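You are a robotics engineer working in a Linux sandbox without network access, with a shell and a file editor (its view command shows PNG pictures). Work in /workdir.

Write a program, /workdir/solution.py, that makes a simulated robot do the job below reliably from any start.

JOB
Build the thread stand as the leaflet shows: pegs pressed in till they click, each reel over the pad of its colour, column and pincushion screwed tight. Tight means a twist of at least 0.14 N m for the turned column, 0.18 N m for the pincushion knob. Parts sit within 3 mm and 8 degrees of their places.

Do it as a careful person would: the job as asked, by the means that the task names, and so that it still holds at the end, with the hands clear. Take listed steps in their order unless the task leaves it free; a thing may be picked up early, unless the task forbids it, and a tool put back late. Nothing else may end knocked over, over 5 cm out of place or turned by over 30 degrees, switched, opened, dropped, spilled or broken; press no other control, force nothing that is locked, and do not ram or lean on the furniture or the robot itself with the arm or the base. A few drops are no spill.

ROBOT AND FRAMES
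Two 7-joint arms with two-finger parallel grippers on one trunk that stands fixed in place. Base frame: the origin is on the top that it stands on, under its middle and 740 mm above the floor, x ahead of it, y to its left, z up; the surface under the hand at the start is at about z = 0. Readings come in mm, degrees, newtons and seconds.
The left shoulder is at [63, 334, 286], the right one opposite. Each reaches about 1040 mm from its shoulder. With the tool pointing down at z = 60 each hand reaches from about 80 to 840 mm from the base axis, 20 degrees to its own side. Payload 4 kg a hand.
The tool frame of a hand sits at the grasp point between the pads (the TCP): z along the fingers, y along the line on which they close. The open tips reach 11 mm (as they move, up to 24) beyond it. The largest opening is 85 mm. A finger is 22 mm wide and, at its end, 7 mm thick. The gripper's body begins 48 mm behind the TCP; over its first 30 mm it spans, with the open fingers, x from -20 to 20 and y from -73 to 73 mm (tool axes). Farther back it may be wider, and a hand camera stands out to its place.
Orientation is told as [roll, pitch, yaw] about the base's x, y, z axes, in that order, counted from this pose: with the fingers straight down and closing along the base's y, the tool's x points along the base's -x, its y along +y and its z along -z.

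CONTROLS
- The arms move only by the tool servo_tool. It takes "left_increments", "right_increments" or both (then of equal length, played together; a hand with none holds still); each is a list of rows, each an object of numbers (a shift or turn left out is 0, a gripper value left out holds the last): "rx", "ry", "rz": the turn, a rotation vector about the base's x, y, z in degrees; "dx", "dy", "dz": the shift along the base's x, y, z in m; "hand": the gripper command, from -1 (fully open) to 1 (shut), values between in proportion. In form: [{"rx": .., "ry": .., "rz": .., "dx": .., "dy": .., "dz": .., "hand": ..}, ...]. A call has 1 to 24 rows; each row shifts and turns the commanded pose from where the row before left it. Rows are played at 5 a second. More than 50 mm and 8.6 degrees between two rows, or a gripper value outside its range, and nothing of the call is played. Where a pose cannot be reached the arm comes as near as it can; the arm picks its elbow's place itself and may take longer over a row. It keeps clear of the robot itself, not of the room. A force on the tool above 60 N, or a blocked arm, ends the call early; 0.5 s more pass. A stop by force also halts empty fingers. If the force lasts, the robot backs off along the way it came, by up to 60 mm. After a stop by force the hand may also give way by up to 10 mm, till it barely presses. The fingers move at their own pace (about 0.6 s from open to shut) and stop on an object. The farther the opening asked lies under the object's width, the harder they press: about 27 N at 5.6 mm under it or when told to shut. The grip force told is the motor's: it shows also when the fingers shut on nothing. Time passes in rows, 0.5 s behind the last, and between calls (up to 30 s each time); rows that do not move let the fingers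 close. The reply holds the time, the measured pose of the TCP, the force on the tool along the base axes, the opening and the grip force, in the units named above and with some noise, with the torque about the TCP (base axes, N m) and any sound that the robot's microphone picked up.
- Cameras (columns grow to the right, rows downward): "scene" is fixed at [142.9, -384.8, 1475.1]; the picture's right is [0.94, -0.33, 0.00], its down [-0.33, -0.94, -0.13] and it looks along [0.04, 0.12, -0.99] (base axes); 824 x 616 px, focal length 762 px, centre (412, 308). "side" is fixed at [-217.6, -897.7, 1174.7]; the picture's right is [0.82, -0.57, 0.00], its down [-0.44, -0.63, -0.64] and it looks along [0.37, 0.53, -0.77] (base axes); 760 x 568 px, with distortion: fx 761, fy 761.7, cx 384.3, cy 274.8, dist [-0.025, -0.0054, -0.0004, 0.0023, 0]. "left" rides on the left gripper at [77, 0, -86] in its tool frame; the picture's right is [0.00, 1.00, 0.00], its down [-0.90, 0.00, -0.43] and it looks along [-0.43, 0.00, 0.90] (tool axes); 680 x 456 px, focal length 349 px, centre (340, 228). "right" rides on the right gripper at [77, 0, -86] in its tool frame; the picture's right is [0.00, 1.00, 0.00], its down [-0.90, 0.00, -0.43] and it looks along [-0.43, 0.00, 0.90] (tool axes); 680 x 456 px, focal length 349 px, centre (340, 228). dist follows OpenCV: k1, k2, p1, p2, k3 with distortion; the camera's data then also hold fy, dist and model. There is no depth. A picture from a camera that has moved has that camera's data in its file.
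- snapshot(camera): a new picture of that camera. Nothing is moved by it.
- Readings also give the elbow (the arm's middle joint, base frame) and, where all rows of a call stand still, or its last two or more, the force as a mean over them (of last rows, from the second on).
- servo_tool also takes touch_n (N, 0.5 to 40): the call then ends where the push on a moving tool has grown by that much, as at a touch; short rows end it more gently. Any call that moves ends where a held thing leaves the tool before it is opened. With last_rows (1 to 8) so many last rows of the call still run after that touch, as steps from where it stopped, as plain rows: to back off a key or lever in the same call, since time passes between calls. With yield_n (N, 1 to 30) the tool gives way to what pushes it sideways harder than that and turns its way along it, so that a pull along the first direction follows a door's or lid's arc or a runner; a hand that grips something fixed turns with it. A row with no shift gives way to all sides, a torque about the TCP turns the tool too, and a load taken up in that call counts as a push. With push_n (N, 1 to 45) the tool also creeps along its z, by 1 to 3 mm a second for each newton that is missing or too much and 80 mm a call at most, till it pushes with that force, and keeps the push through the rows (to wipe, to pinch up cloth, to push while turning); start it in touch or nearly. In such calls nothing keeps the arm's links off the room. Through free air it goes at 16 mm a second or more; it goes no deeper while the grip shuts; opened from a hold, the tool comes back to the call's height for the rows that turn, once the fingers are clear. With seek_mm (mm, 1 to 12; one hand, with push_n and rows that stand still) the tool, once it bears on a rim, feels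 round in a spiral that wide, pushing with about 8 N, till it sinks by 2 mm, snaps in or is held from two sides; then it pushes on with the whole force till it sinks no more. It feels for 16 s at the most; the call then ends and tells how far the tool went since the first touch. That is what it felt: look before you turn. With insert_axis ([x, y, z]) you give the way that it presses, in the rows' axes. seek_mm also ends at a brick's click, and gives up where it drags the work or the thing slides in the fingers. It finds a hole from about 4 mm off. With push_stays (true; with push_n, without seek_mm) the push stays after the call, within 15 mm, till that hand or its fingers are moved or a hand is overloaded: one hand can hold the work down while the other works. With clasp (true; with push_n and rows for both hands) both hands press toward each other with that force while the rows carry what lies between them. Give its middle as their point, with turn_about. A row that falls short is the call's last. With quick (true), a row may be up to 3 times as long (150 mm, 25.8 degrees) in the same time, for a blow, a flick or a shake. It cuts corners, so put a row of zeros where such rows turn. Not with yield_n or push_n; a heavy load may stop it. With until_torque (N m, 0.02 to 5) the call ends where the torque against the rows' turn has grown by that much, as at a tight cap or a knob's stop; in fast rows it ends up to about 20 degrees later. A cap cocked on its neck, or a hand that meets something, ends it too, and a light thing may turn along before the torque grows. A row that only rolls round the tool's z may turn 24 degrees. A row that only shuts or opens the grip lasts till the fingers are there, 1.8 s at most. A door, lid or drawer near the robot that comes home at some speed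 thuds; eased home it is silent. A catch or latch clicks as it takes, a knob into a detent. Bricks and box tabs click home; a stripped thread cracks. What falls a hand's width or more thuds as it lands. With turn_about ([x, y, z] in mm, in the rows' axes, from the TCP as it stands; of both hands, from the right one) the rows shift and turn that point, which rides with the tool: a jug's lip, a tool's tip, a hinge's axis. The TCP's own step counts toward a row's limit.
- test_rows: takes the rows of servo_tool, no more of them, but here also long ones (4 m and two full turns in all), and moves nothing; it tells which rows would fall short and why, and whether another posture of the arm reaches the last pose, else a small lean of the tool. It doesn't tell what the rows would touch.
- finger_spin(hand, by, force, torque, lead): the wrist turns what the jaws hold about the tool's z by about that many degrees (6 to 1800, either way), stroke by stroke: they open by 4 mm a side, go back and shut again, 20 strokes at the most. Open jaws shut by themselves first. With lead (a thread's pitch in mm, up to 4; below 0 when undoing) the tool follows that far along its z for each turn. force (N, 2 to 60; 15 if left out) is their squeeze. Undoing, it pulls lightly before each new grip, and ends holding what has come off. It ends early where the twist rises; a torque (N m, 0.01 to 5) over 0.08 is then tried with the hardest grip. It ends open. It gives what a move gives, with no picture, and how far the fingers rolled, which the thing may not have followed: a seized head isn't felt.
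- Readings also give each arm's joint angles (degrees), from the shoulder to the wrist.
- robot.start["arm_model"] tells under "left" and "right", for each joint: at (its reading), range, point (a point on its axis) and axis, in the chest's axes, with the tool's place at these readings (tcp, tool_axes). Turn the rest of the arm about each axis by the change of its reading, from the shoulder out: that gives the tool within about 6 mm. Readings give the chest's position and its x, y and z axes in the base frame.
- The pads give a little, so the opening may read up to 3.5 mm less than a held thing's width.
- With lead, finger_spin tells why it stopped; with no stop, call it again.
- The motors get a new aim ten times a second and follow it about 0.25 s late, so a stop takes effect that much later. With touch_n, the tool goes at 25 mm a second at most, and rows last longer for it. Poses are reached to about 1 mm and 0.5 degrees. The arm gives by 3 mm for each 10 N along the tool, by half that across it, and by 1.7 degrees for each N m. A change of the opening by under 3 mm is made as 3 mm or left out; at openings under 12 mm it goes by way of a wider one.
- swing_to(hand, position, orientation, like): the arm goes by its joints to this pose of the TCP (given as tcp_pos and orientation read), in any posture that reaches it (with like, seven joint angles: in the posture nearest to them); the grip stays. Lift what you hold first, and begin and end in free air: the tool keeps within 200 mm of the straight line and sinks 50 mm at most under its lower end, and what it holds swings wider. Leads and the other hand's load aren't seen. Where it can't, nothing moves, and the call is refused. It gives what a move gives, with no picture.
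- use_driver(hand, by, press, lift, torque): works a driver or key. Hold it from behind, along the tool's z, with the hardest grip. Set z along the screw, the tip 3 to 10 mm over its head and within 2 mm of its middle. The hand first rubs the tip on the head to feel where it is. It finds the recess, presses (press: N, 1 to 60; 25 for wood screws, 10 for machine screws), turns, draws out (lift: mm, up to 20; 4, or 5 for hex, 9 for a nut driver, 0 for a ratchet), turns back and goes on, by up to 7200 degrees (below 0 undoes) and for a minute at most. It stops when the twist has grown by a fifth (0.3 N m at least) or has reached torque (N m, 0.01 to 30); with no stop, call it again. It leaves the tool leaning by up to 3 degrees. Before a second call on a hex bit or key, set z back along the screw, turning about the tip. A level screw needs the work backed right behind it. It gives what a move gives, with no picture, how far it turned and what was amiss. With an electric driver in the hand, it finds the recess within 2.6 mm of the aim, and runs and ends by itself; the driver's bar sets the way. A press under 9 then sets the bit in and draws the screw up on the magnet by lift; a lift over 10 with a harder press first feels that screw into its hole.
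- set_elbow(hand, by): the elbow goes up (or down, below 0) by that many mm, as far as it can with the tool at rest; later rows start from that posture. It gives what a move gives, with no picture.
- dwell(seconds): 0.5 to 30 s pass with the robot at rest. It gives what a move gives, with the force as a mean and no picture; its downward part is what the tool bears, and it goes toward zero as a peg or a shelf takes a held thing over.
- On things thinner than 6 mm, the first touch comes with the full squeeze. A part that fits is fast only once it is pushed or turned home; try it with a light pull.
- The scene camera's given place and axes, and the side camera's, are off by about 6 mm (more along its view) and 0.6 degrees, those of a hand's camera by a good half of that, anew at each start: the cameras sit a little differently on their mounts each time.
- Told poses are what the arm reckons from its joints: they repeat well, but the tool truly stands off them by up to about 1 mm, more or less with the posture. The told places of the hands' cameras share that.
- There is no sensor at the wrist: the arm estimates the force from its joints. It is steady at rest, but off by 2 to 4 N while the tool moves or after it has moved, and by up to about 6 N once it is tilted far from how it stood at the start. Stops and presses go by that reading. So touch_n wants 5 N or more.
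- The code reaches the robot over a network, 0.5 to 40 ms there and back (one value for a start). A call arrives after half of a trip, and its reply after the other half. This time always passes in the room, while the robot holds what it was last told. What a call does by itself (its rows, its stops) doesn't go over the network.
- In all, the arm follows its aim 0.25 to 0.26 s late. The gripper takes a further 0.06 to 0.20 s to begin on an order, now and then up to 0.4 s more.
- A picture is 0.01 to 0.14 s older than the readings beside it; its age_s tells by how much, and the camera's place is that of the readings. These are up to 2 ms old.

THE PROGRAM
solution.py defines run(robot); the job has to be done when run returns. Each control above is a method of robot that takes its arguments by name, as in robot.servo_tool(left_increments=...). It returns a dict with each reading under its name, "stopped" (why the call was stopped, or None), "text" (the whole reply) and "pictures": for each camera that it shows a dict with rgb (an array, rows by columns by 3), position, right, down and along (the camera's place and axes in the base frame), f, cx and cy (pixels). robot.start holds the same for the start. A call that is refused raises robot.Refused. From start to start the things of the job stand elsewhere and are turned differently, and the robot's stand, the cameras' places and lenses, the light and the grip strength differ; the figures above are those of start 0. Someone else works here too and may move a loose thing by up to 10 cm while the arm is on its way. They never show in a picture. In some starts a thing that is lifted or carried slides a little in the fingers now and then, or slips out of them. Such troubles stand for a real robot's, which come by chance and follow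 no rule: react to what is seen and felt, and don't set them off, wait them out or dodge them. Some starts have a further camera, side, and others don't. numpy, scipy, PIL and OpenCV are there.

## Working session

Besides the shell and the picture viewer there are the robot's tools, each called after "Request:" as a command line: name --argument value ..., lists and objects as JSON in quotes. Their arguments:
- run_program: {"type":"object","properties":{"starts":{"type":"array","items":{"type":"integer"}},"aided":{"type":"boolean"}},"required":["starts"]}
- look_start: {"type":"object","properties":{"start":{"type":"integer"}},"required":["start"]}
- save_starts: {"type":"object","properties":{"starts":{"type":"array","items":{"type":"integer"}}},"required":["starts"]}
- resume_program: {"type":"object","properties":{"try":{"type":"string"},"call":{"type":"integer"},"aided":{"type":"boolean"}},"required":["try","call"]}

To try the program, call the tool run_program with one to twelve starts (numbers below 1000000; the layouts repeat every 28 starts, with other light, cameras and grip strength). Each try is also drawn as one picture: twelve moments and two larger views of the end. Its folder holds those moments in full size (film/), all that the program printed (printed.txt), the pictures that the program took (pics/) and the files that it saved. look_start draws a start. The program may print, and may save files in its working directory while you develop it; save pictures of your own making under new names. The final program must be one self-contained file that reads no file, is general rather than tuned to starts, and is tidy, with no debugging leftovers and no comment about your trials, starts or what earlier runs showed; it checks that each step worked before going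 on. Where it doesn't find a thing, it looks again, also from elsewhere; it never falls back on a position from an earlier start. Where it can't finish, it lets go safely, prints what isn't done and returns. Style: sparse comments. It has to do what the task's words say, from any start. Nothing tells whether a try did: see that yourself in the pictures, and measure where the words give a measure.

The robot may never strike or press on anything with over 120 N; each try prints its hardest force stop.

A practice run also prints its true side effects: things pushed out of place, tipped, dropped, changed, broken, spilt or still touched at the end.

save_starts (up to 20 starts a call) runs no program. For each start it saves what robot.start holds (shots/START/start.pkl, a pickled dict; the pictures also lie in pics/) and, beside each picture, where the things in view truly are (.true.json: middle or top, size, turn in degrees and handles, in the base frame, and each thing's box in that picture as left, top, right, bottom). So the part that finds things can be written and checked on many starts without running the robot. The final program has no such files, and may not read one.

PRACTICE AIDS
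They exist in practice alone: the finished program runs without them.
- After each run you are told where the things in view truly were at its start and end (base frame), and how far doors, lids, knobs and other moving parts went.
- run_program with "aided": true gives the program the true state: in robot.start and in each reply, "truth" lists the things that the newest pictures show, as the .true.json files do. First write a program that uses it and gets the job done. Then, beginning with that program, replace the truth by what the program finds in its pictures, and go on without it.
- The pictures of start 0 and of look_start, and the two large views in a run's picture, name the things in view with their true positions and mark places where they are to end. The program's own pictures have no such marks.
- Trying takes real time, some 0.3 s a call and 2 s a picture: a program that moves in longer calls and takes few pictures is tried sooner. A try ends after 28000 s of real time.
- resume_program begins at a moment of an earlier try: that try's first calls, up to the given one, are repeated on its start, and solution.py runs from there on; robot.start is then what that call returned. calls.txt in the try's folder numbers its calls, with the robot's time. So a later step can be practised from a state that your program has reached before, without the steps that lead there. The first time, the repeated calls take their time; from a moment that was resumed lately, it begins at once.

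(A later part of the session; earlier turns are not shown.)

Request:
run_program --starts '[9,66,58]' --aided true

```text
start 9: the program ran to its end; ended at 463 s after 347 calls; force stops 0; side effects: none; picture: runs/010_start9/film.png
truly, at the start (base frame, mm): thread stand foot middle [297.0, -69.0, 18.0], turned -84.0 degrees; red cotton reel middle [415.0, 126.0, 31.0], turned -25.0 degrees; yellow cotton reel middle [151.0, 241.0, 23.0], turned 99.0 degrees; green cotton reel middle [367.0, 195.0, 31.0], turned 147.0 degrees; blue cotton reel middle [151.0, 108.0, 23.0], turned -80.0 degrees; white cotton reel middle [206.0, 196.0, 31.0], turned 57.0 degrees; pin dish middle [315.0, -408.0, 16.0], turned -90.0 degrees; wooden peg middle [225.0, -230.0, 42.0], turned -90.0 degrees; wooden peg middle [225.0, -280.0, 42.0], turned -90.0 degrees; wooden peg middle [225.0, -330.0, 42.0], turned -90.0 degrees; wooden peg middle [225.0, -380.0, 42.0], turned -90.0 degrees; wooden peg middle [225.0, -430.0, 42.0], turned -90.0 degrees; turned column middle [300.0, -230.0, 63.0], turned -90.0 degrees; pincushion knob middle [373.0, -274.0, 33.0], turned -179.0 degrees; thread stand board middle [330.0, -330.0, 12.0], turned -90.0 degrees; thread stand leaflet middle [589.0, -50.0, 133.0], turned -92.0 degrees
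truly, at the end (base frame, mm): thread stand foot middle [297.0, -69.0, 18.0], turned -84.0 degrees; red cotton reel middle [242.0, -75.0, 56.0], turned -14.0 degrees; yellow cotton reel middle [285.0, -123.0, 56.0], turned 133.0 degrees; green cotton reel middle [344.0, -96.0, 56.0], turned 141.0 degrees; blue cotton reel middle [338.0, -32.0, 56.0], turned -98.0 degrees; white cotton reel middle [275.0, -18.0, 56.0], turned 40.0 degrees; pin dish middle [315.0, -407.0, 16.0], turned -90.0 degrees; wooden peg middle [242.0, -74.0, 56.0], turned -94.0 degrees; wooden peg middle [285.0, -123.0, 56.0], turned -78.0 degrees; wooden peg middle [344.0, -97.0, 56.0], turned -80.0 degrees; wooden peg middle [338.0, -32.0, 56.0], turned -34.0 degrees; wooden peg middle [275.0, -19.0, 56.0], turned -23.0 degrees; turned column middle [301.0, -230.0, 63.0], turned -90.0 degrees; pincushion knob middle [374.0, -274.0, 33.0], turned -179.0 degrees; reel board middle [330.0, 200.0, 9.0], turned -90.0 degrees; thread stand leaflet middle [589.0, -50.0, 133.0], turned -92.0 degrees
Trying again: the right arm was stopped: stopped in row 4 (right hand): the held thing left the tool; the commanded pose is now the measured one.
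Trying again: row 16 steps farther than a row can; nothing moved.
Trying again: row 1 steps farther than a row can; nothing moved.
Trying again: row 1 steps farther than a row can; nothing moved.
Trying again: row 1 steps farther than a row can; nothing moved.
Trying again: row 1 steps farther than a row can; nothing moved.
Trying again: row 1 steps farther than a row can; nothing moved.
Trying again: row 1 steps farther than a row can; nothing moved.
Trying again: row 1 steps farther than a row can; nothing moved.
Trying again: row 1 steps farther than a row can; nothing moved.
Giving up: the column could not be fitted.
While clearing the hands: row 1 steps farther than a row can; nothing moved.
Not done: column, dish, knob.
sim 460 s, real 660 s

start 66: the program ran to its end; ended at 410 s after 330 calls; force stops 0; side effects: none; picture: runs/010_start66/film.png
truly, at the start (base frame, mm): thread stand foot middle [232.0, 253.0, 18.0], turned -180.0 degrees; red cotton reel middle [279.0, 529.0, 31.0], turned -8.0 degrees; yellow cotton reel middle [51.0, 611.0, 15.0], turned -97.0 degrees; green cotton reel middle [260.0, 636.0, 31.0], turned -19.0 degrees; blue cotton reel middle [11.0, 534.0, 23.0], turned -46.0 degrees; white cotton reel middle [164.0, 523.0, 31.0], turned 116.0 degrees; pin dish middle [215.0, -108.0, 16.0], turned -90.0 degrees; wooden peg middle [125.0, 70.0, 42.0], turned -90.0 degrees; wooden peg middle [125.0, 20.0, 42.0], turned -90.0 degrees; wooden peg middle [125.0, -30.0, 42.0], turned -90.0 degrees; wooden peg middle [125.0, -80.0, 42.0], turned -90.0 degrees; wooden peg middle [125.0, -130.0, 42.0], turned -90.0 degrees; turned column middle [200.0, 70.0, 63.0], turned -90.0 degrees; pincushion knob middle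 [229.0, -13.0, 33.0], turned 151.0 degrees; thread stand leaflet middle [484.0, 240.0, 133.0], turned -88.0 degrees; thread stand board middle [230.0, -30.0, 12.0], turned -90.0 degrees
truly, at the end (base frame, mm): thread stand foot middle [232.0, 253.0, 18.0], turned -180.0 degrees; red cotton reel middle [231.0, 307.0, 56.0], turned -68.0 degrees; yellow cotton reel middle [179.0, 269.0, 56.0], turned 149.0 degrees; green cotton reel middle [200.0, 208.0, 56.0], turned -76.0 degrees; blue cotton reel middle [95.0, 724.0, 23.0], turned -98.0 degrees; white cotton reel middle [164.0, 523.0, 31.0], turned 116.0 degrees; pin dish middle [216.0, -109.0, 16.0], turned -90.0 degrees; wooden peg middle [232.0, 308.0, 56.0], turned -109.0 degrees; wooden peg middle [179.0, 269.0, 56.0], turned -51.0 degrees; wooden peg middle [200.0, 208.0, 56.0], turned -29.0 degrees; wooden peg middle [264.0, 208.0, 56.0], turned -91.0 degrees; wooden peg middle [284.0, 270.0, 56.0], turned -124.0 degrees; turned column middle [200.0, 69.0, 63.0], turned -90.0 degrees; pincushion knob middle [229.0, -14.0, 33.0], turned 151.0 degrees; reel board middle [224.0, 534.0, 9.0], turned -89.0 degrees; thread stand board middle [231.0, -31.0, 12.0], turned -90.0 degrees
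Trying again: row 3 steps farther than a row can; nothing moved.
Trying again: row 23 steps farther than a row can; nothing moved.
Trying again: row 22 steps farther than a row can; nothing moved.
Trying again: row 22 steps farther than a row can; nothing moved.
Trying again: row 22 steps farther than a row can; nothing moved.
Trying again: row 22 steps farther than a row can; nothing moved.
Trying again: row 22 steps farther than a row can; nothing moved.
Trying again: row 22 steps farther than a row can; nothing moved.
Trying again: row 22 steps farther than a row can; nothing moved.
Giving up: the blue reel could not be fitted.
Not done: blue reel, white reel, column, dish, knob.
sim 410 s, real 588 s

start 58: the program ran to its end; ended at 811 s after 372 calls; force stops 0; side effects: none; picture: runs/010_start58/film.png
truly, at the start (base frame, mm): thread stand foot middle [292.0, -70.0, 18.0], turned 73.0 degrees; red cotton reel middle [359.0, 211.0, 31.0], turned -113.0 degrees; yellow cotton reel middle [160.0, 235.0, 23.0], turned 95.0 degrees; green cotton reel middle [377.0, 280.0, 31.0], turned 133.0 degrees; blue cotton reel middle [157.0, 174.0, 15.0], turned 78.0 degrees; pin dish middle [302.0, -451.0, 16.0], turned -89.0 degrees; wooden peg middle [225.0, -230.0, 42.0], turned -90.0 degrees; wooden peg middle [225.0, -280.0, 42.0], turned -90.0 degrees; wooden peg middle [225.0, -330.0, 42.0], turned -90.0 degrees; wooden peg middle [225.0, -380.0, 42.0], turned -90.0 degrees; wooden peg middle [225.0, -430.0, 42.0], turned -90.0 degrees; turned column middle [300.0, -230.0, 63.0], turned -90.0 degrees; pincushion knob middle [391.0, -220.0, 33.0], turned -128.0 degrees; thread stand board middle [330.0, -330.0, 12.0], turned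 -90.0 degrees; thread stand leaflet middle [603.0, -21.0, 133.0], turned -84.0 degrees; reel board middle [330.0, 200.0, 9.0], turned -90.0 degrees
truly, at the end (base frame, mm): thread stand foot middle [292.0, -70.0, 18.0], turned 72.0 degrees; red cotton reel middle [344.0, -86.0, 56.0], turned -119.0 degrees; yellow cotton reel middle [324.0, -26.0, 56.0], turned 91.0 degrees; green cotton reel middle [260.0, -26.0, 56.0], turned 139.0 degrees; blue cotton reel middle [239.0, -87.0, 56.0], turned -15.0 degrees; white cotton reel middle [292.0, -125.0, 56.0], turned 45.0 degrees; pin dish middle [292.0, -69.0, 115.0], turned -28.0 degrees; wooden peg middle [344.0, -87.0, 56.0], turned -102.0 degrees; wooden peg middle [324.0, -25.0, 56.0], turned -75.0 degrees; wooden peg middle [259.0, -25.0, 56.0], turned -88.0 degrees; wooden peg middle [239.0, -87.0, 56.0], turned -37.0 degrees; wooden peg middle [292.0, -125.0, 56.0], turned -34.0 degrees; turned column middle [292.0, -70.0, 77.0], turned -82.0 degrees; pincushion knob middle [292.0, -70.0, 148.0], turned -110.0 degrees; thread stand board middle [331.0, -329.0, 12.0], turned -90.0 degrees; reel board middle [330.0, 200.0, 9.0], turned -90.0 degrees
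The thread stand is built.
sim 810 s, real 1951 s
```

```bash
cd /workdir/runs; cut -c1-250 010_start58/log.txt | grep -v "pic " | awk 'NR<42 || NR>118' | head -150
```

```text
[11]    #3 swing_to r {} [ 359.6 -279.9  310.3] F [-2.   0.3  1.6] Tz 0.03 w 85.1   
[22]    #6 swing_to l {} [360.3 280.4 309.5] F [1.2 0.2 0.3] Tz -0.04 w 85.1   
[22] SURVEY call 6
[43]   foot foot [290.  -71.   17.5] t0.0 err [-2.  -1.  -0.5] tt0 turn -20.0 [0.44] 
[43]   foot foot [290.  -71.   17.5] t0.0 err [-2.  -1.  -0.5] tt0 turn -20.0 [0.44] 
[47]    test_rows every row is in reach
[63]   foot foot [292.5 -69.9  17.5] t0.0 err [ 0.5  0.1 -0.5] tt0 turn -17.8 [0.92] [ -2.6   2.8 -11.2   0.4   0.2   0.2]
[63]   foot foot [292.5 -69.9  17.5] t0.0 err [ 0.5  0.1 -0.5] tt0 turn -17.8 [0.92] [ -2.7   2.9 -11.2   0.5   0.3   0.2]
[83]   foot foot [292.5 -71.2  17.5] t0.0 err [ 0.5 -1.2 -0.5] tt0 turn -17.7 [0.94] [ 0.1 -0.3 -8.3  0.3  0.1  0. ]
[83]   foot foot [292.5 -71.2  17.5] t0.0 err [ 0.5 -1.2 -0.5] tt0 turn -17.7 [0.94] [ 0.1 -0.2 -8.3  0.3  0.1  0. ]
[83]   parts 13 dish[ 302. -452.   16.]/1 knob[ 391. -222.   32.]/1 colu[ 300. -231.   61.]/0 red [361. 210.  31.]/1 yell[161. 235.  23.]/0 gree[378. 279.  31.]/1 blue[159. 174.  14.]/90 whit[166. 297.  15.]/90 peg[ 226. -231.   42.]/0 peg[ 226. -281
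[83] STEP peg in the red pad call 46
[106]  grasp left spin 90.0 lean 0 False astray 13
[106]   refit peg [ 225.7 -230.3   41.7] t0.4 err [ 0.7 -0.3 -0.3] tt0 S0.91 moved [0.1 0.5 0.1] 2
[111]    #53 servo_tool l {'touch_n': 7.0} [ 225.2 -230.6   73.5] F [-1.6 -1.6 -0.9] Tz 0.04 w 26.5   
[116]  carried [344.9 -87.9  22. ] spin 300.0 w 7.9 q [58. 37.  5. 90. -4. 53.  8.]
[116]   held peg [345.2 -86.7  90.6] t0.1 err [ 0.2 -0.7 -0.4] tt0 base [-0.4 -0.6 65.7] was [-0.1  0.  66. ] tilt -0.1 [0.98, 0.85, 0.78, 0.68, 0.74, 0.8]
[116]   foot foot [292.4 -69.4  17.5] t0.0 err [ 0.4  0.6 -0.5] tt0 turn -17.8 [0.93] 
[118]    #60 servo_tool l {'touch_n': 7.0} [344.1 -87.5 100.2] F [ 1.5 -0.7  0.2] Tz -0.01 w 7.9   
[122]    #64 servo_tool l {'touch_n': 7.0} [344.7 -86.6  89. ] F [ 1.  -2.2  1.4] Tz -0.01 w 7.9 stopped in row 5 (left hand): the force on the tool changed by as much as w  
[127]   foot foot [292.5 -69.6  17.5] t0.0 err [ 0.5  0.4 -0.5] tt0 turn -17.8 [0.93] 
[127]   height 22.9 peg [345.1 -86.4  56.9] t0.0 err [ 0.1 -0.4 -0.1] tt0 [0.92, 0.91, 0.77]
[127]  press left 30.0
[134]    #75 servo_tool l {'touch_n': 7.0} [346.1 -87.9 115.2] F [ 0.1 -1.3 -0.2] Tz -0.08 w 0.0 stopped in row 5 (left hand): the force on the tool changed by as much as w  
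[137]    #76 servo_tool l {'push_n': 30.0} [347.7 -90.3 113.5] F [-1.1  2.3 30.8] Tz 0.08 w 0.0  ['heard: snap'] 
[139]   foot foot [292.8 -69.5  17.5] t0.0 err [ 0.8  0.5 -0.5] tt0 turn -17.8 [0.93] 
[139]   height 22.4 peg [345.3 -86.3  56.4] t0.0 err [ 1.3 -0.3  0.4] tt0 [0.87, 0.85, 0.78]
[139] STEP peg in the yellow pad call 79
[142]  grasp left spin 120.0 lean 0 False astray 6
[142]   refit peg [ 225.8 -279.8   41.9] t1.0 err [-0.2 -0.8 -0.1] tt0 S0.89 moved [0.1 1.  0.1] 2
[146]    #83 servo_tool l {'touch_n': 7.0} [ 225.6 -278.7   73.6] F [ 1.1 -1.5 -0.6] Tz 0.04 w 25.9   
[154]  carried [325.  -24.9  22. ] spin 300.0 w 7.6 q [ 55.  30.   3. 103.  -2.  47.   9.]
[154]   held peg [325.5 -23.2  91.1] t0.9 err [ 0.5 -0.2 -0.9] tt1 base [-0.7 -0.9 66.3] was [ 0.4 -0.  66.1] tilt 0.9 [0.91, 0.78, 0.68, 0.62, 0.66, 0.8]
[154]   foot foot [292.3 -69.6  17.5] t0.0 err [ 0.3  0.4 -0.5] tt0 turn -17.7 [0.91] 
[156]    #92 servo_tool l {'touch_n': 7.0} [323.5 -24.4 102.1] F [-1.5  0.2 -0.5] Tz 0.04 w 7.6   
[161]    #96 servo_tool l {'touch_n': 7.0} [323.1 -25.6  89.2] F [1.2 0.1 0. ] Tz 0.02 w 7.6 stopped in row 5 (left hand): the force on the tool changed by as much as w  
[166]   foot foot [292.1 -69.6  17.5] t0.0 err [ 0.1  0.4 -0.5] tt0 turn -17.8 [0.9] 
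[166]   height 23.1 peg [324.3 -24.8  57.1] t0.0 err [0.3 0.2 0.1] tt0 [0.9, 0.92, 0.76]
[166]  press left 30.0
[172]    #107 servo_tool l {'touch_n': 7.0} [324.7 -25.8 115. ] F [-0.2 -1.6  1.2] Tz 0.09 w 0.0 stopped in row 5 (left hand): the force on the tool changed by as much as w  
[175]    #108 servo_tool l {'push_n': 30.0} [326.8 -29.  113.6] F [-1.  -1.1 30.1] Tz 0.13 w 0.0  ['heard: snap'] 
[358]   foot foot [292.9 -72.4  17.5] t0.0 err [ 0.9 -2.4 -0.5] tt0 turn -17.9 [0.87] 
[361]    #239 servo_tool r {'touch_n': 7.0} [244.  -81.6 137.2] F [0.1 0.4 1.1] Tz 0.20 w 30.8   
[367]    #243 servo_tool r {'touch_n': 7.0} [244.5 -81.7  77.1] F [-1.2 -1.2  1.6] Tz 0.10 w 30.8 stopped in row 16 (right hand): the force on the tool changed by as much as  
[370]   foot foot [292.7 -72.7  17.5] t0.0 err [ 0.7 -2.7 -0.5] tt0 turn -17.9 [0.84] 
[370]   height 32.8 blue reel [240.1 -89.8  55.8] t0.0 err [ 0.1 -2.8 -0.2] tt180 [0.36, 0.23, 0.21, 0.17, 0.21, 0.13, 0.16, 0.3, 0.3, 0.15, 0.08, 0.08]
[370] STEP white reel call 246
[376]  grasp right spin 180.0 lean -45 False astray 98
[376]   refit white reel [163.2 296.2  14.2] t91.6 err [-0.8 -1.8 -0.8] tt90 S0.96 moved [-2.8 -1.1 -0.5] 2
[380]    #250 servo_tool r {'touch_n': 7.0} [183.  293.3  24.3] F [-1.6 -3.5  2. ] Tz -0.29 w 50.0   
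[390]  carried [ 292.7 -127.7   32. ] spin 30.0 w 30.8 q [33. 46. -5. 85. -2. 94. -8.]
[390]   held white reel [ 292.1 -129.5  139.1] t1.9 err [-0.9 -2.5  0.1] tt178 base [20.5  0.7 39.2] was [22.  -0.  38.7] tilt -43.3 [0.94, 0.42, 0.42, 0.18, 0.17, 0.7]
[390]   foot foot [291.6 -72.1  17.5] t0.0 err [-0.4 -2.1 -0.5] tt0 turn -17.8 [0.78] 
[393]    #259 servo_tool r {'touch_n': 7.0} [ 301.7 -121.2  135.3] F [ 0.2 -1.   0.7] Tz -0.15 w 30.8   
[396]    #263 servo_tool r {'touch_n': 7.0} [ 301.8 -121.   130.7] F [-2.5 -0.1  1.8] Tz 0.05 w 30.8 stopped in row 3 (right hand): the force on the tool changed by as much as   
[397]   held white reel [ 292.5 -127.4  136.5] t0.3 err [-0.5 -2.4  0.5] tt180 base [20.5  1.  39.1] was [19.7  0.7 38.4] tilt -43.2 [0.92]
[397]   foot foot [291.9 -72.   17.5] t0.0 err [-0.1 -2.  -0.5] tt0 turn -17.8 [0.77] 
[400]    #267 servo_tool r {'touch_n': 7.0} [ 301.6 -119.7  136.3] F [-0.9 -2.8  0.8] Tz -0.16 w 30.8   
[406]    #271 servo_tool r {'touch_n': 7.0} [ 301.2 -120.4   75.7] F [-2.2 -1.2  2.9] Tz 0.05 w 30.8 stopped in row 17 (right hand): the force on the tool changed by as much as  
[408]   foot foot [291.9 -71.8  17.5] t0.0 err [-0.1 -1.8 -0.5] tt0 turn -17.7 [0.76] 
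[408]   height 32.9 white reel [ 291.9 -126.7   55.9] t0.0 err [-0.1 -2.7 -0.1] tt180 [0.28, 0.19, 0.2, 0.19, 0.13, 0.11, 0.23, 0.37, 0.38, 0.17, 0.13, 0.18]
[408] STEP column call 274
[422]  grasp left spin 105.0 lean 0 False astray 20
[422]   refit column [ 301.4 -229.6   61.4] t0.5 err [ 0.4 -0.6 -1.6] tt0 S0.66 moved [1.1 1.7 0.1] 2
[427]    #280 servo_tool l {'touch_n': 7.0} [ 300.7 -230.3   90.5] F [-0.8 -1.7  0.4] Tz 0.09 w 42.5   
[433]  carried [291.9 -71.8  27. ] spin 300.0 w 24.8 q [57. 31. -4. 97.  3. 52. -3.]
[433]   held column [291.8 -71.5 114.1] t0.3 err [-0.2  0.5 -1.9] tt0 base [-1.  -0.7 84.1] was [-0.5 -0.  83.6] tilt 0.1 [0.58, 0.53, 0.56, 0.56, 0.5, 0.55]
[433]   foot foot [292.1 -69.9  17.5] t0.0 err [ 0.1  0.1 -0.5] tt0 turn -17.8 [0.83] 
[436]    #287 servo_tool l {'touch_n': 7.0} [291.  -71.1 121.9] F [-0.4 -0.3 -0.3] Tz 0.09 w 24.8   
[438]    #290 servo_tool l {'touch_n': 7.0} [291.5 -70.2 109.5] F [1. 1. 2.] Tz 0.10 w 24.8   
[488]    #291 finger_spin l {'by': 720, 'lead': 1.25, 'torque': 0.25} [291.9 -69.7 108.2] F [-0.2 -0.8 -1.4] Tz 0.05 w 36.4   ['fingers rolled: 720.0', 'strokes: 5']
[554]    #292 finger_spin l {'by': 720, 'lead': 1.25, 'torque': 0.25} [291.4 -69.5 107.7] F [ 1.6 -1.7 -0.1] Tz 0.08 w 37.6 the twist at the wrist rose to the torque asked for  ['fingers rolled: 682.0', 'strokes: 6', 'stopped: the twist at the wrist 
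[555]   foot foot [292.4 -70.1  17.5] t0.0 err [ 0.4 -1.1 -0.5] tt0 turn -17.8 [0.82] 
[555]   height 21.0 column [292.3 -69.9  75.5] t0.0 err [ 0.3 -0.9 -1.5] tt0 [0.74, 0.73, 0.56, 0.6]
[555] STEP dish call 294
[565]  grasp right spin 135.0 lean -8 False astray 33
[565]   refit dish [ 301.5 -451.7   15.2] t0.4 err [-0.5 -1.7 -0.8] tt0 S0.93 moved [-0.5  0.3 -0.5] 12
[570]    #300 servo_tool r {'touch_n': 7.0} [ 303.7 -452.2   36.7] F [-0.5 -0.8  1.4] Tz 0.12 w 41.9   
[576]  carried [292.4 -70.1 107. ] spin 45.0 w 23.6 q [ 39.  20. -11. 107.   3.  61.  -7.]
[576]   held dish [291.7 -70.8 164.5] t0.5 err [-0.3 -1.8 -0.5] tt1 base [ 0.2  0.7 29.4] was [ 1.8  0.  29.7] tilt -7.6 [0.86, 0.47, 0.44, 0.36, 0.29, 0.86]
[576]   foot foot [292.5 -71.5  17.5] t0.0 err [ 0.5 -2.5 -0.5] tt0 turn -17.8 [0.85] 
[579]    #306 servo_tool r {'touch_n': 7.0} [294.9 -68.5 163.8] F [-1.4 -1.2 -0.3] Tz 0.07 w 23.6   
[582]    #307 servo_tool r {'touch_n': 7.0} [295.  -68.3 135.6] F [-1.9 -0.6  2.2] Tz 0.24 w 23.6 stopped in row 8 (right hand): the force on the tool changed by as much as   
[584]   foot foot [292.6 -71.2  17.5] t0.0 err [ 0.6 -2.2 -0.5] tt0 turn -17.9 [0.87] 
[584]   height 105.9 dish [293.1 -71.2 113.9] t0.0 err [ 0.1 -2.2 -1.1] tt0 [0.93, 0.93, 0.36, 0.31, 0.19, 0.2, 0.15]
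[584] STEP knob call 310
[588]  grasp right spin 30.0 lean 0 False astray 12
[588]   refit knob [ 391.3 -222.3   31.1] t2.7 err [-0.7 -3.3 -1.9] tt0 S0.85 moved [ 0.1 -0.6 -1.1] 2
[592]    #314 servo_tool r {'touch_n': 7.0} [ 391.4 -221.6   50.5] F [-0.1 -1.1  2.7] Tz 0.12 w 67.7   
[597]  carried [292.6 -71.2 130. ] spin 45.0 w 46.4 q [ 37.  14. -13. 112.   4.  55.  -7.]
[597]   held knob [293.6 -70.6 183.1] t1.4 err [ 0.6 -0.6  0.1] tt3 base [ 2.1  0.2 43. ] was [ 0.1  0.  44.9] tilt -1.9 [0.71, 0.7, 0.44, 0.39, 0.3, 0.7]
[597]   foot foot [292.9 -71.1  17.5] t0.0 err [ 0.9 -2.1 -0.5] tt0 turn -17.6 [0.79] 
[600]    #320 servo_tool r {'touch_n': 7.0} [292.2 -71.6 177.8] F [-0.5 -1.5  3. ] Tz 0.05 w 46.4   
[604]    #324 servo_tool r {'touch_n': 7.0} [292.1 -70.6 173.4] F [-3.   1.8  2.9] Tz -0.05 w 46.4 stopped in row 2 (right hand): the force on the tool changed by as much as   
[606]  regrip
[607]   foot foot [292.8 -70.9  17.5] t0.0 err [ 0.8 -1.9 -0.5] tt0 turn -17.7 [0.86] 
[607]   height 129.3 knob [292.4 -71.3 154.3] t0.0 err [ 0.4 -2.3 -1.7] tt0 [0.78, 0.77, 0.8]
[612]    #330 servo_tool r {'touch_n': 7.0} [292.9 -71.2 173.3] F [-1.  -1.   0.4] Tz 0.01 w 59.2   
[665]    #331 finger_spin r {'by': 720, 'lead': 1.25, 'torque': 0.35} [291.9 -70.  173.9] F [-1.2 -0.9  1. ] Tz 0.00 w 67.1   ['fingers rolled: 720.0', 'strokes: 5']
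[727]    #332 finger_spin r {'by': 720, 'lead': 1.25, 'torque': 0.35} [291.9 -69.8 173.6] F [-1.3 -0.7  0.2] Tz -0.01 w 67.1   ['fingers rolled: 720.0', 'strokes: 5']
[799]    #333 finger_spin r {'by': 720, 'lead': 1.25, 'torque': 0.35} [291.8 -69.6 174.1] F [-0.5 -0.4 -1. ] Tz 0.07 w 67.1 the twist at the wrist rose to the torque asked for  ['fingers rolled: 681.0', 'strokes: 6', 'stopped: the twist at the wrist 
[800]   foot foot [292.3 -71.9  17.5] t0.0 err [ 0.3 -1.9 -0.5] tt0 turn -18.2 [0.86] 
[800]   height 122.6 knob [292.  -71.9 147.6] t0.0 err [-0.  -1.9 -0.4] tt0 [0.77, 0.74, 0.63]
[810]    #337 swing_to r {} [ 263.  -522.5  269.9] F [-1.1 -2.   0.4] Tz 0.08 w 14.0   
```

```bash
cd /workdir/runs; grep -B12 -A8 -m1 TROUBLE 010_start9/log.txt | cut -c1-330; echo; grep -B7 -m2 TROUBLE 010_start66/log.txt | cut -c1-300
```

```text
[366]   foot foot [295.9 -69.   17.5] t0.0 err [-1.1 -0.  -0.5] tt0 turn -174.2 [0.87] 
[368]    #249 servo_tool r {'touch_n': 7.0} [336.1 -31.2 135.9] F [-0.4  1.7 -2.1] Tz -0.07 w 31.7   
[375]    #253 servo_tool r {'touch_n': 7.0} [336.7 -31.9  75. ] F [-0.8  1.4 -1.9] Tz 0.09 w 31.7 stopped in row 17 (right hand): the force on the tool changed by as much as  
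[377]    pic 49 right
[377]   foot foot [295.8 -69.3  17.5] t0.0 err [-1.2 -0.3 -0.5] tt0 turn -173.9 [0.86] 
[377]   height 32.2 blue reel [336.8 -32.5  55.2] t0.0 err [-1.2 -0.5 -0.8] tt0 [0.36, 0.36, 0.15, 0.2, 0.31, 0.28, 0.32, 0.34, 0.34, 0.25, 0.17, 0.11]
[377] STEP white reel call 256
[381]  grasp right spin 225.0 lean 0 False astray 49
[381]    pic 50 right
[381]   refit white reel [204.4 195.9  30.1] t0.4 err [-1.6 -0.1 -0.9] tt0 S0.93 moved [-2.7 -1.3  0.6] 12
[385]    #260 servo_tool r {'touch_n': 7.0} [204.6 196.2  49.7] F [ 0.2  0.9 -1.8] Tz 0.07 w 49.5   
[388]    #262 servo_tool r {} [205.4 196.  115.7] F [-1.   1.2 -2.1] Tz 0.00 w 0.0 stopped in row 4 (right hand): the held thing left the tool; the commanded   
[388] TROUBLE <run_path>.Trouble: the right arm was stopped: stopped in row 4 (right hand): the held thing left the tool; the commanded pose is now the measured one ['in build', 'in g', 'in install', 'in fetch', 'in pick_up', 'in take', 'in travel']
[391] SURVEY call 264
[394]    pic 51 right
[395]    pic 52 right
[397]    pic 53 right
[398]    pic 54 right
[402]    pic 55 left
[404]    pic 56 left
[406]    pic 57 left

[282]   foot foot [232.3 253.6  17.5] t0.0 err [ 0.3  0.6 -0.5] tt0 turn 90.5 [0.9] 
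[285]    #210 servo_tool l {'touch_n': 7.0} [235.6 306.3 135.7] F [-1.  -0.5  0.5] Tz -0.15 w 31.6   
[291]    #214 servo_tool l {'touch_n': 7.0} [235.2 306.   74.5] F [-0.8  0.5  0.7] Tz -0.01 w 31.6 stopped in row 17 (left hand): the force on the tool changed by as much as   
[294]    pic 41 left
[294]   foot foot [232.3 253.1  17.5] t0.0 err [ 0.3  0.1 -0.5] tt0 turn 90.5 [0.89] 
[294]   height 32.4 red reel [231.5 307.6  55.4] t0.0 err [ 0.5  0.6 -0.6] tt0 [0.34, 0.37, 0.27, 0.21, 0.21, 0.23, 0.26, 0.34, 0.34, 0.21, 0.08, 0.07]
[294] STEP yellow reel call 217
[300] TROUBLE Refused: row 3 steps farther than a row can; nothing moved ['in build', 'in g', 'in install', 'in fetch', 'in pick_up', 'in go', 'in travel', 'in follow', 'in _c', 'in call', 'in call', 'in _answer']
--
[382]   foot foot [231.9 253.1  17.5] t0.0 err [-0.1  0.1 -0.5] tt0 turn 90.6 [0.87] 
[382]   height 32.0 green reel [200.3 208.2  55. ] t0.0 err [ 0.3  0.2 -1. ] tt0 [0.36, 0.35, 0.29, 0.23, 0.16, 0.19, 0.24, 0.3, 0.3, 0.21, 0.1, 0.1]
[382] STEP blue reel call 266
[388]  grasp left spin 90.0 lean -20 False astray 116
[388]    pic 50 left
[388]   refit blue reel [ 10.7 534.3  22.1] t0.1 err [-0.3  0.3 -0.9] tt0 S0.91 moved [0.5 0.9 0. ] 12
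[392]    #270 servo_tool l {'touch_n': 7.0} [ 11.1 538.1  41.3] F [-0.6  0.9 -0.8] Tz 0.16 w 49.9   
[395] TROUBLE Refused: row 23 steps farther than a row can; nothing moved ['in build', 'in g', 'in install', 'in mount', 'in g', 'in carry', 'in go', 'in travel', 'in follow', 'in _c', 'in call', 'in call', 'in _answer']
```

```bash
cd /workdir/runs; grep -v "pic " 010_start9/log.txt | grep -A22 -m1 "SURVEY call 264" | cut -c1-260; grep -B4 TROUBLE 010_start9/log.txt | sed -n '6,18p' | cut -c1-330; grep -c press 010_start*/log.txt; grep -h snap 010_start9/log.txt 010_start66/log.txt | cut -c1-150 | head -12
```

```text
[391] SURVEY call 264
[411]   foot foot [296.  -69.2  17.5] t0.0 err [-1.  -0.2 -0.5] tt0 turn -174.0 [0.75] 
[411]   foot foot [295.9 -69.2  17.5] t0.0 err [-1.1 -0.2 -0.5] tt0 turn -174.0 [0.75] 
[411]   parts 4 dish[ 315. -408.   15.]/0 knob[ 373. -273.   32.]/0 colu[ 300. -230.   62.]/0 whit[161. 198.  15.]/90 ground -710.0 535.0 465.0 12
[411] STEP white reel call 285
[430] TROUBLE Refused: row 16 steps farther than a row can; nothing moved ['in build', 'in g', 'in install', 'in fetch', 'in pick_up', 'in go', 'in travel', 'in follow', 'in _c', 'in call', 'in call', 'in _answer']
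[430] STEP white reel call 287
[434]  grasp right spin 180.0 lean -45 False astray 19
[434]   refit white reel [162.2 196.4  14.8] t91.0 err [ 2.2 -0.6 -1.2] tt90 S0.62 moved [ 0.7 -1.6 -0.3] 2
[439]    #291 servo_tool r {'touch_n': 7.0} [182.3 195.   25. ] F [-1.5  0.3 -1.4] Tz 0.14 w 50.2   
[446]  carried [273.6 -19.   32. ] spin 90.0 w 31.7 q [87. 54. 37. 76. -3. 96. 38.]
[446]   held white reel [274.2 -22.5 133.2] t1.1 err [-0.8 -2.5 -1.8] tt179 base [24.7 -0.3 42.5] was [22.5 -0.  37.5] tilt -46.1 [0.52, 0.87, 0.89, 0.48, 0.29, 0.45]
[446]   foot foot [295.7 -70.8  17.5] t0.0 err [-1.3 -1.8 -0.5] tt0 turn -174.3 [0.83] 
[449]    #298 servo_tool r {'touch_n': 7.0} [275.   -7.7 140.1] F [-0.9  3.  -0.9] Tz 0.16 w 31.7   
[456]    #302 servo_tool r {'touch_n': 7.0} [273.9  -7.4  79. ] F [-0.1 -0.6 -0.2] Tz 0.02 w 31.7 stopped in row 17 (right hand): the force on the tool changed by as much as  
[458]   foot foot [295.6 -70.8  17.5] t0.0 err [-1.4 -1.8 -0.5] tt0 turn -174.3 [0.79] 
[458]   height 32.2 white reel [273.4 -19.9  55.2] t0.0 err [-1.6 -1.9 -0.8] tt180 [0.4, 0.29, 0.28, 0.21, 0.23, 0.25, 0.35, 0.42, 0.22, 0.25, 0.25, 0.23]
[458] STEP column call 305
[458]    no route right [273.3  -6.9 148.8] [ 259.5 -526.3  270. ]
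[458] TROUBLE Refused: row 1 steps farther than a row can; nothing moved ['in build', 'in g', 'in install', 'in fetch', 'in pick_up', 'in go', 'in park', 'in travel', 'in follow', 'in _c', 'in call', 'in call', 'in _answer']
[460] STEP column call 306
[460]    no route right [272.4  -6.6 220. ] [ 259.5 -526.3  270. ]
[460] TROUBLE Refused: row 1 steps farther than a row can; nothing moved ['in build', 'in g', 'in install', 'in fetch', 'in pick_up', 'in go', 'in park', 'in travel', 'in follow', 'in _c', 'in call', 'in call', 'in _answer']
--
[411]   foot foot [296.  -69.2  17.5] t0.0 err [-1.  -0.2 -0.5] tt0 turn -174.0 [0.75] 
[411]   foot foot [295.9 -69.2  17.5] t0.0 err [-1.1 -0.2 -0.5] tt0 turn -174.0 [0.75] 
[411]   parts 4 dish[ 315. -408.   15.]/0 knob[ 373. -273.   32.]/0 colu[ 300. -230.   62.]/0 whit[161. 198.  15.]/90 ground -710.0 535.0 465.0 12
[411] STEP white reel call 285
[430] TROUBLE Refused: row 16 steps farther than a row can; nothing moved ['in build', 'in g', 'in install', 'in fetch', 'in pick_up', 'in go', 'in travel', 'in follow', 'in _c', 'in call', 'in call', 'in _answer']
--
[458]   foot foot [295.6 -70.8  17.5] t0.0 err [-1.4 -1.8 -0.5] tt0 turn -174.3 [0.79] 
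[458]   height 32.2 white reel [273.4 -19.9  55.2] t0.0 err [-1.6 -1.9 -0.8] tt180 [0.4, 0.29, 0.28, 0.21, 0.23, 0.25, 0.35, 0.42, 0.22, 0.25, 0.25, 0.23]
[458] STEP column call 305
[458]    no route right [273.3  -6.9 148.8] [ 259.5 -526.3  270. ]
[458] TROUBLE Refused: row 1 steps farther than a row can; nothing moved ['in build', 'in g', 'in install', 'in fetch', 'in pick_up', 'in go', 'in park', 'in travel', 'in follow', 'in _c', 'in call', 'in call', 'in _answer']
[460] STEP column call 306
010_start58/log.txt:2
010_start66/log.txt:3
010_start9/log.txt:3
[122]    #64 servo_tool l {} [243.1 -75.8  86.9] F [ 0.   1.9 13.7] Tz -0.02 w 7.9  ['heard: snap'] 
[147]    #84 servo_tool l {} [ 286.4 -124.2   86.9] F [-2.9  1.5 13. ] Tz 0.04 w 7.6  ['heard: snap'] 
[184]    #113 servo_tool l {'push_n': 30.0} [ 346.9 -100.1  113.6] F [-3.2  5.1 29.9] Tz -0.09 w 0.0  ['heard: snap'] 
[230]    #152 servo_tool l {'push_n': 30.0} [340.9 -35.8 113.5] F [-2.2  3.3 29.9] Tz 0.03 w 0.0  ['heard: snap'] 
[273]    #182 servo_tool r {'push_n': 30.0} [274.4 -16.9 113. ] F [-2.8 -3.  30.7] Tz -0.01 w 0.0  ['heard: snap'] 
[112]    #63 servo_tool r {'push_n': 30.0} [232.6 310.1 113.4] F [-3.2 -6.7 30.2] Tz 0.06 w 0.0  ['heard: snap'] 
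[145]    #91 servo_tool r {'push_n': 30.0} [181.  272.7 113.3] F [-2.  -5.6 30.8] Tz 0.06 w 0.0  ['heard: snap'] 
[175]    #118 servo_tool r {'touch_n': 14.0} [200.4 207.5  86.5] F [-3.5 -2.5 15. ] Tz 0.22 w 7.4  ['heard: snap'] 
[218]    #154 servo_tool r {'push_n': 30.0} [266.4 211.  113.3] F [-2.4 -5.2 30.4] Tz 0.09 w 0.0  ['heard: snap'] 
[259]    #192 servo_tool r {} [287.6 271.7  86. ] F [-3.1 -6.1 24.5] Tz 0.10 w 8.2  ['heard: snap'] 
```

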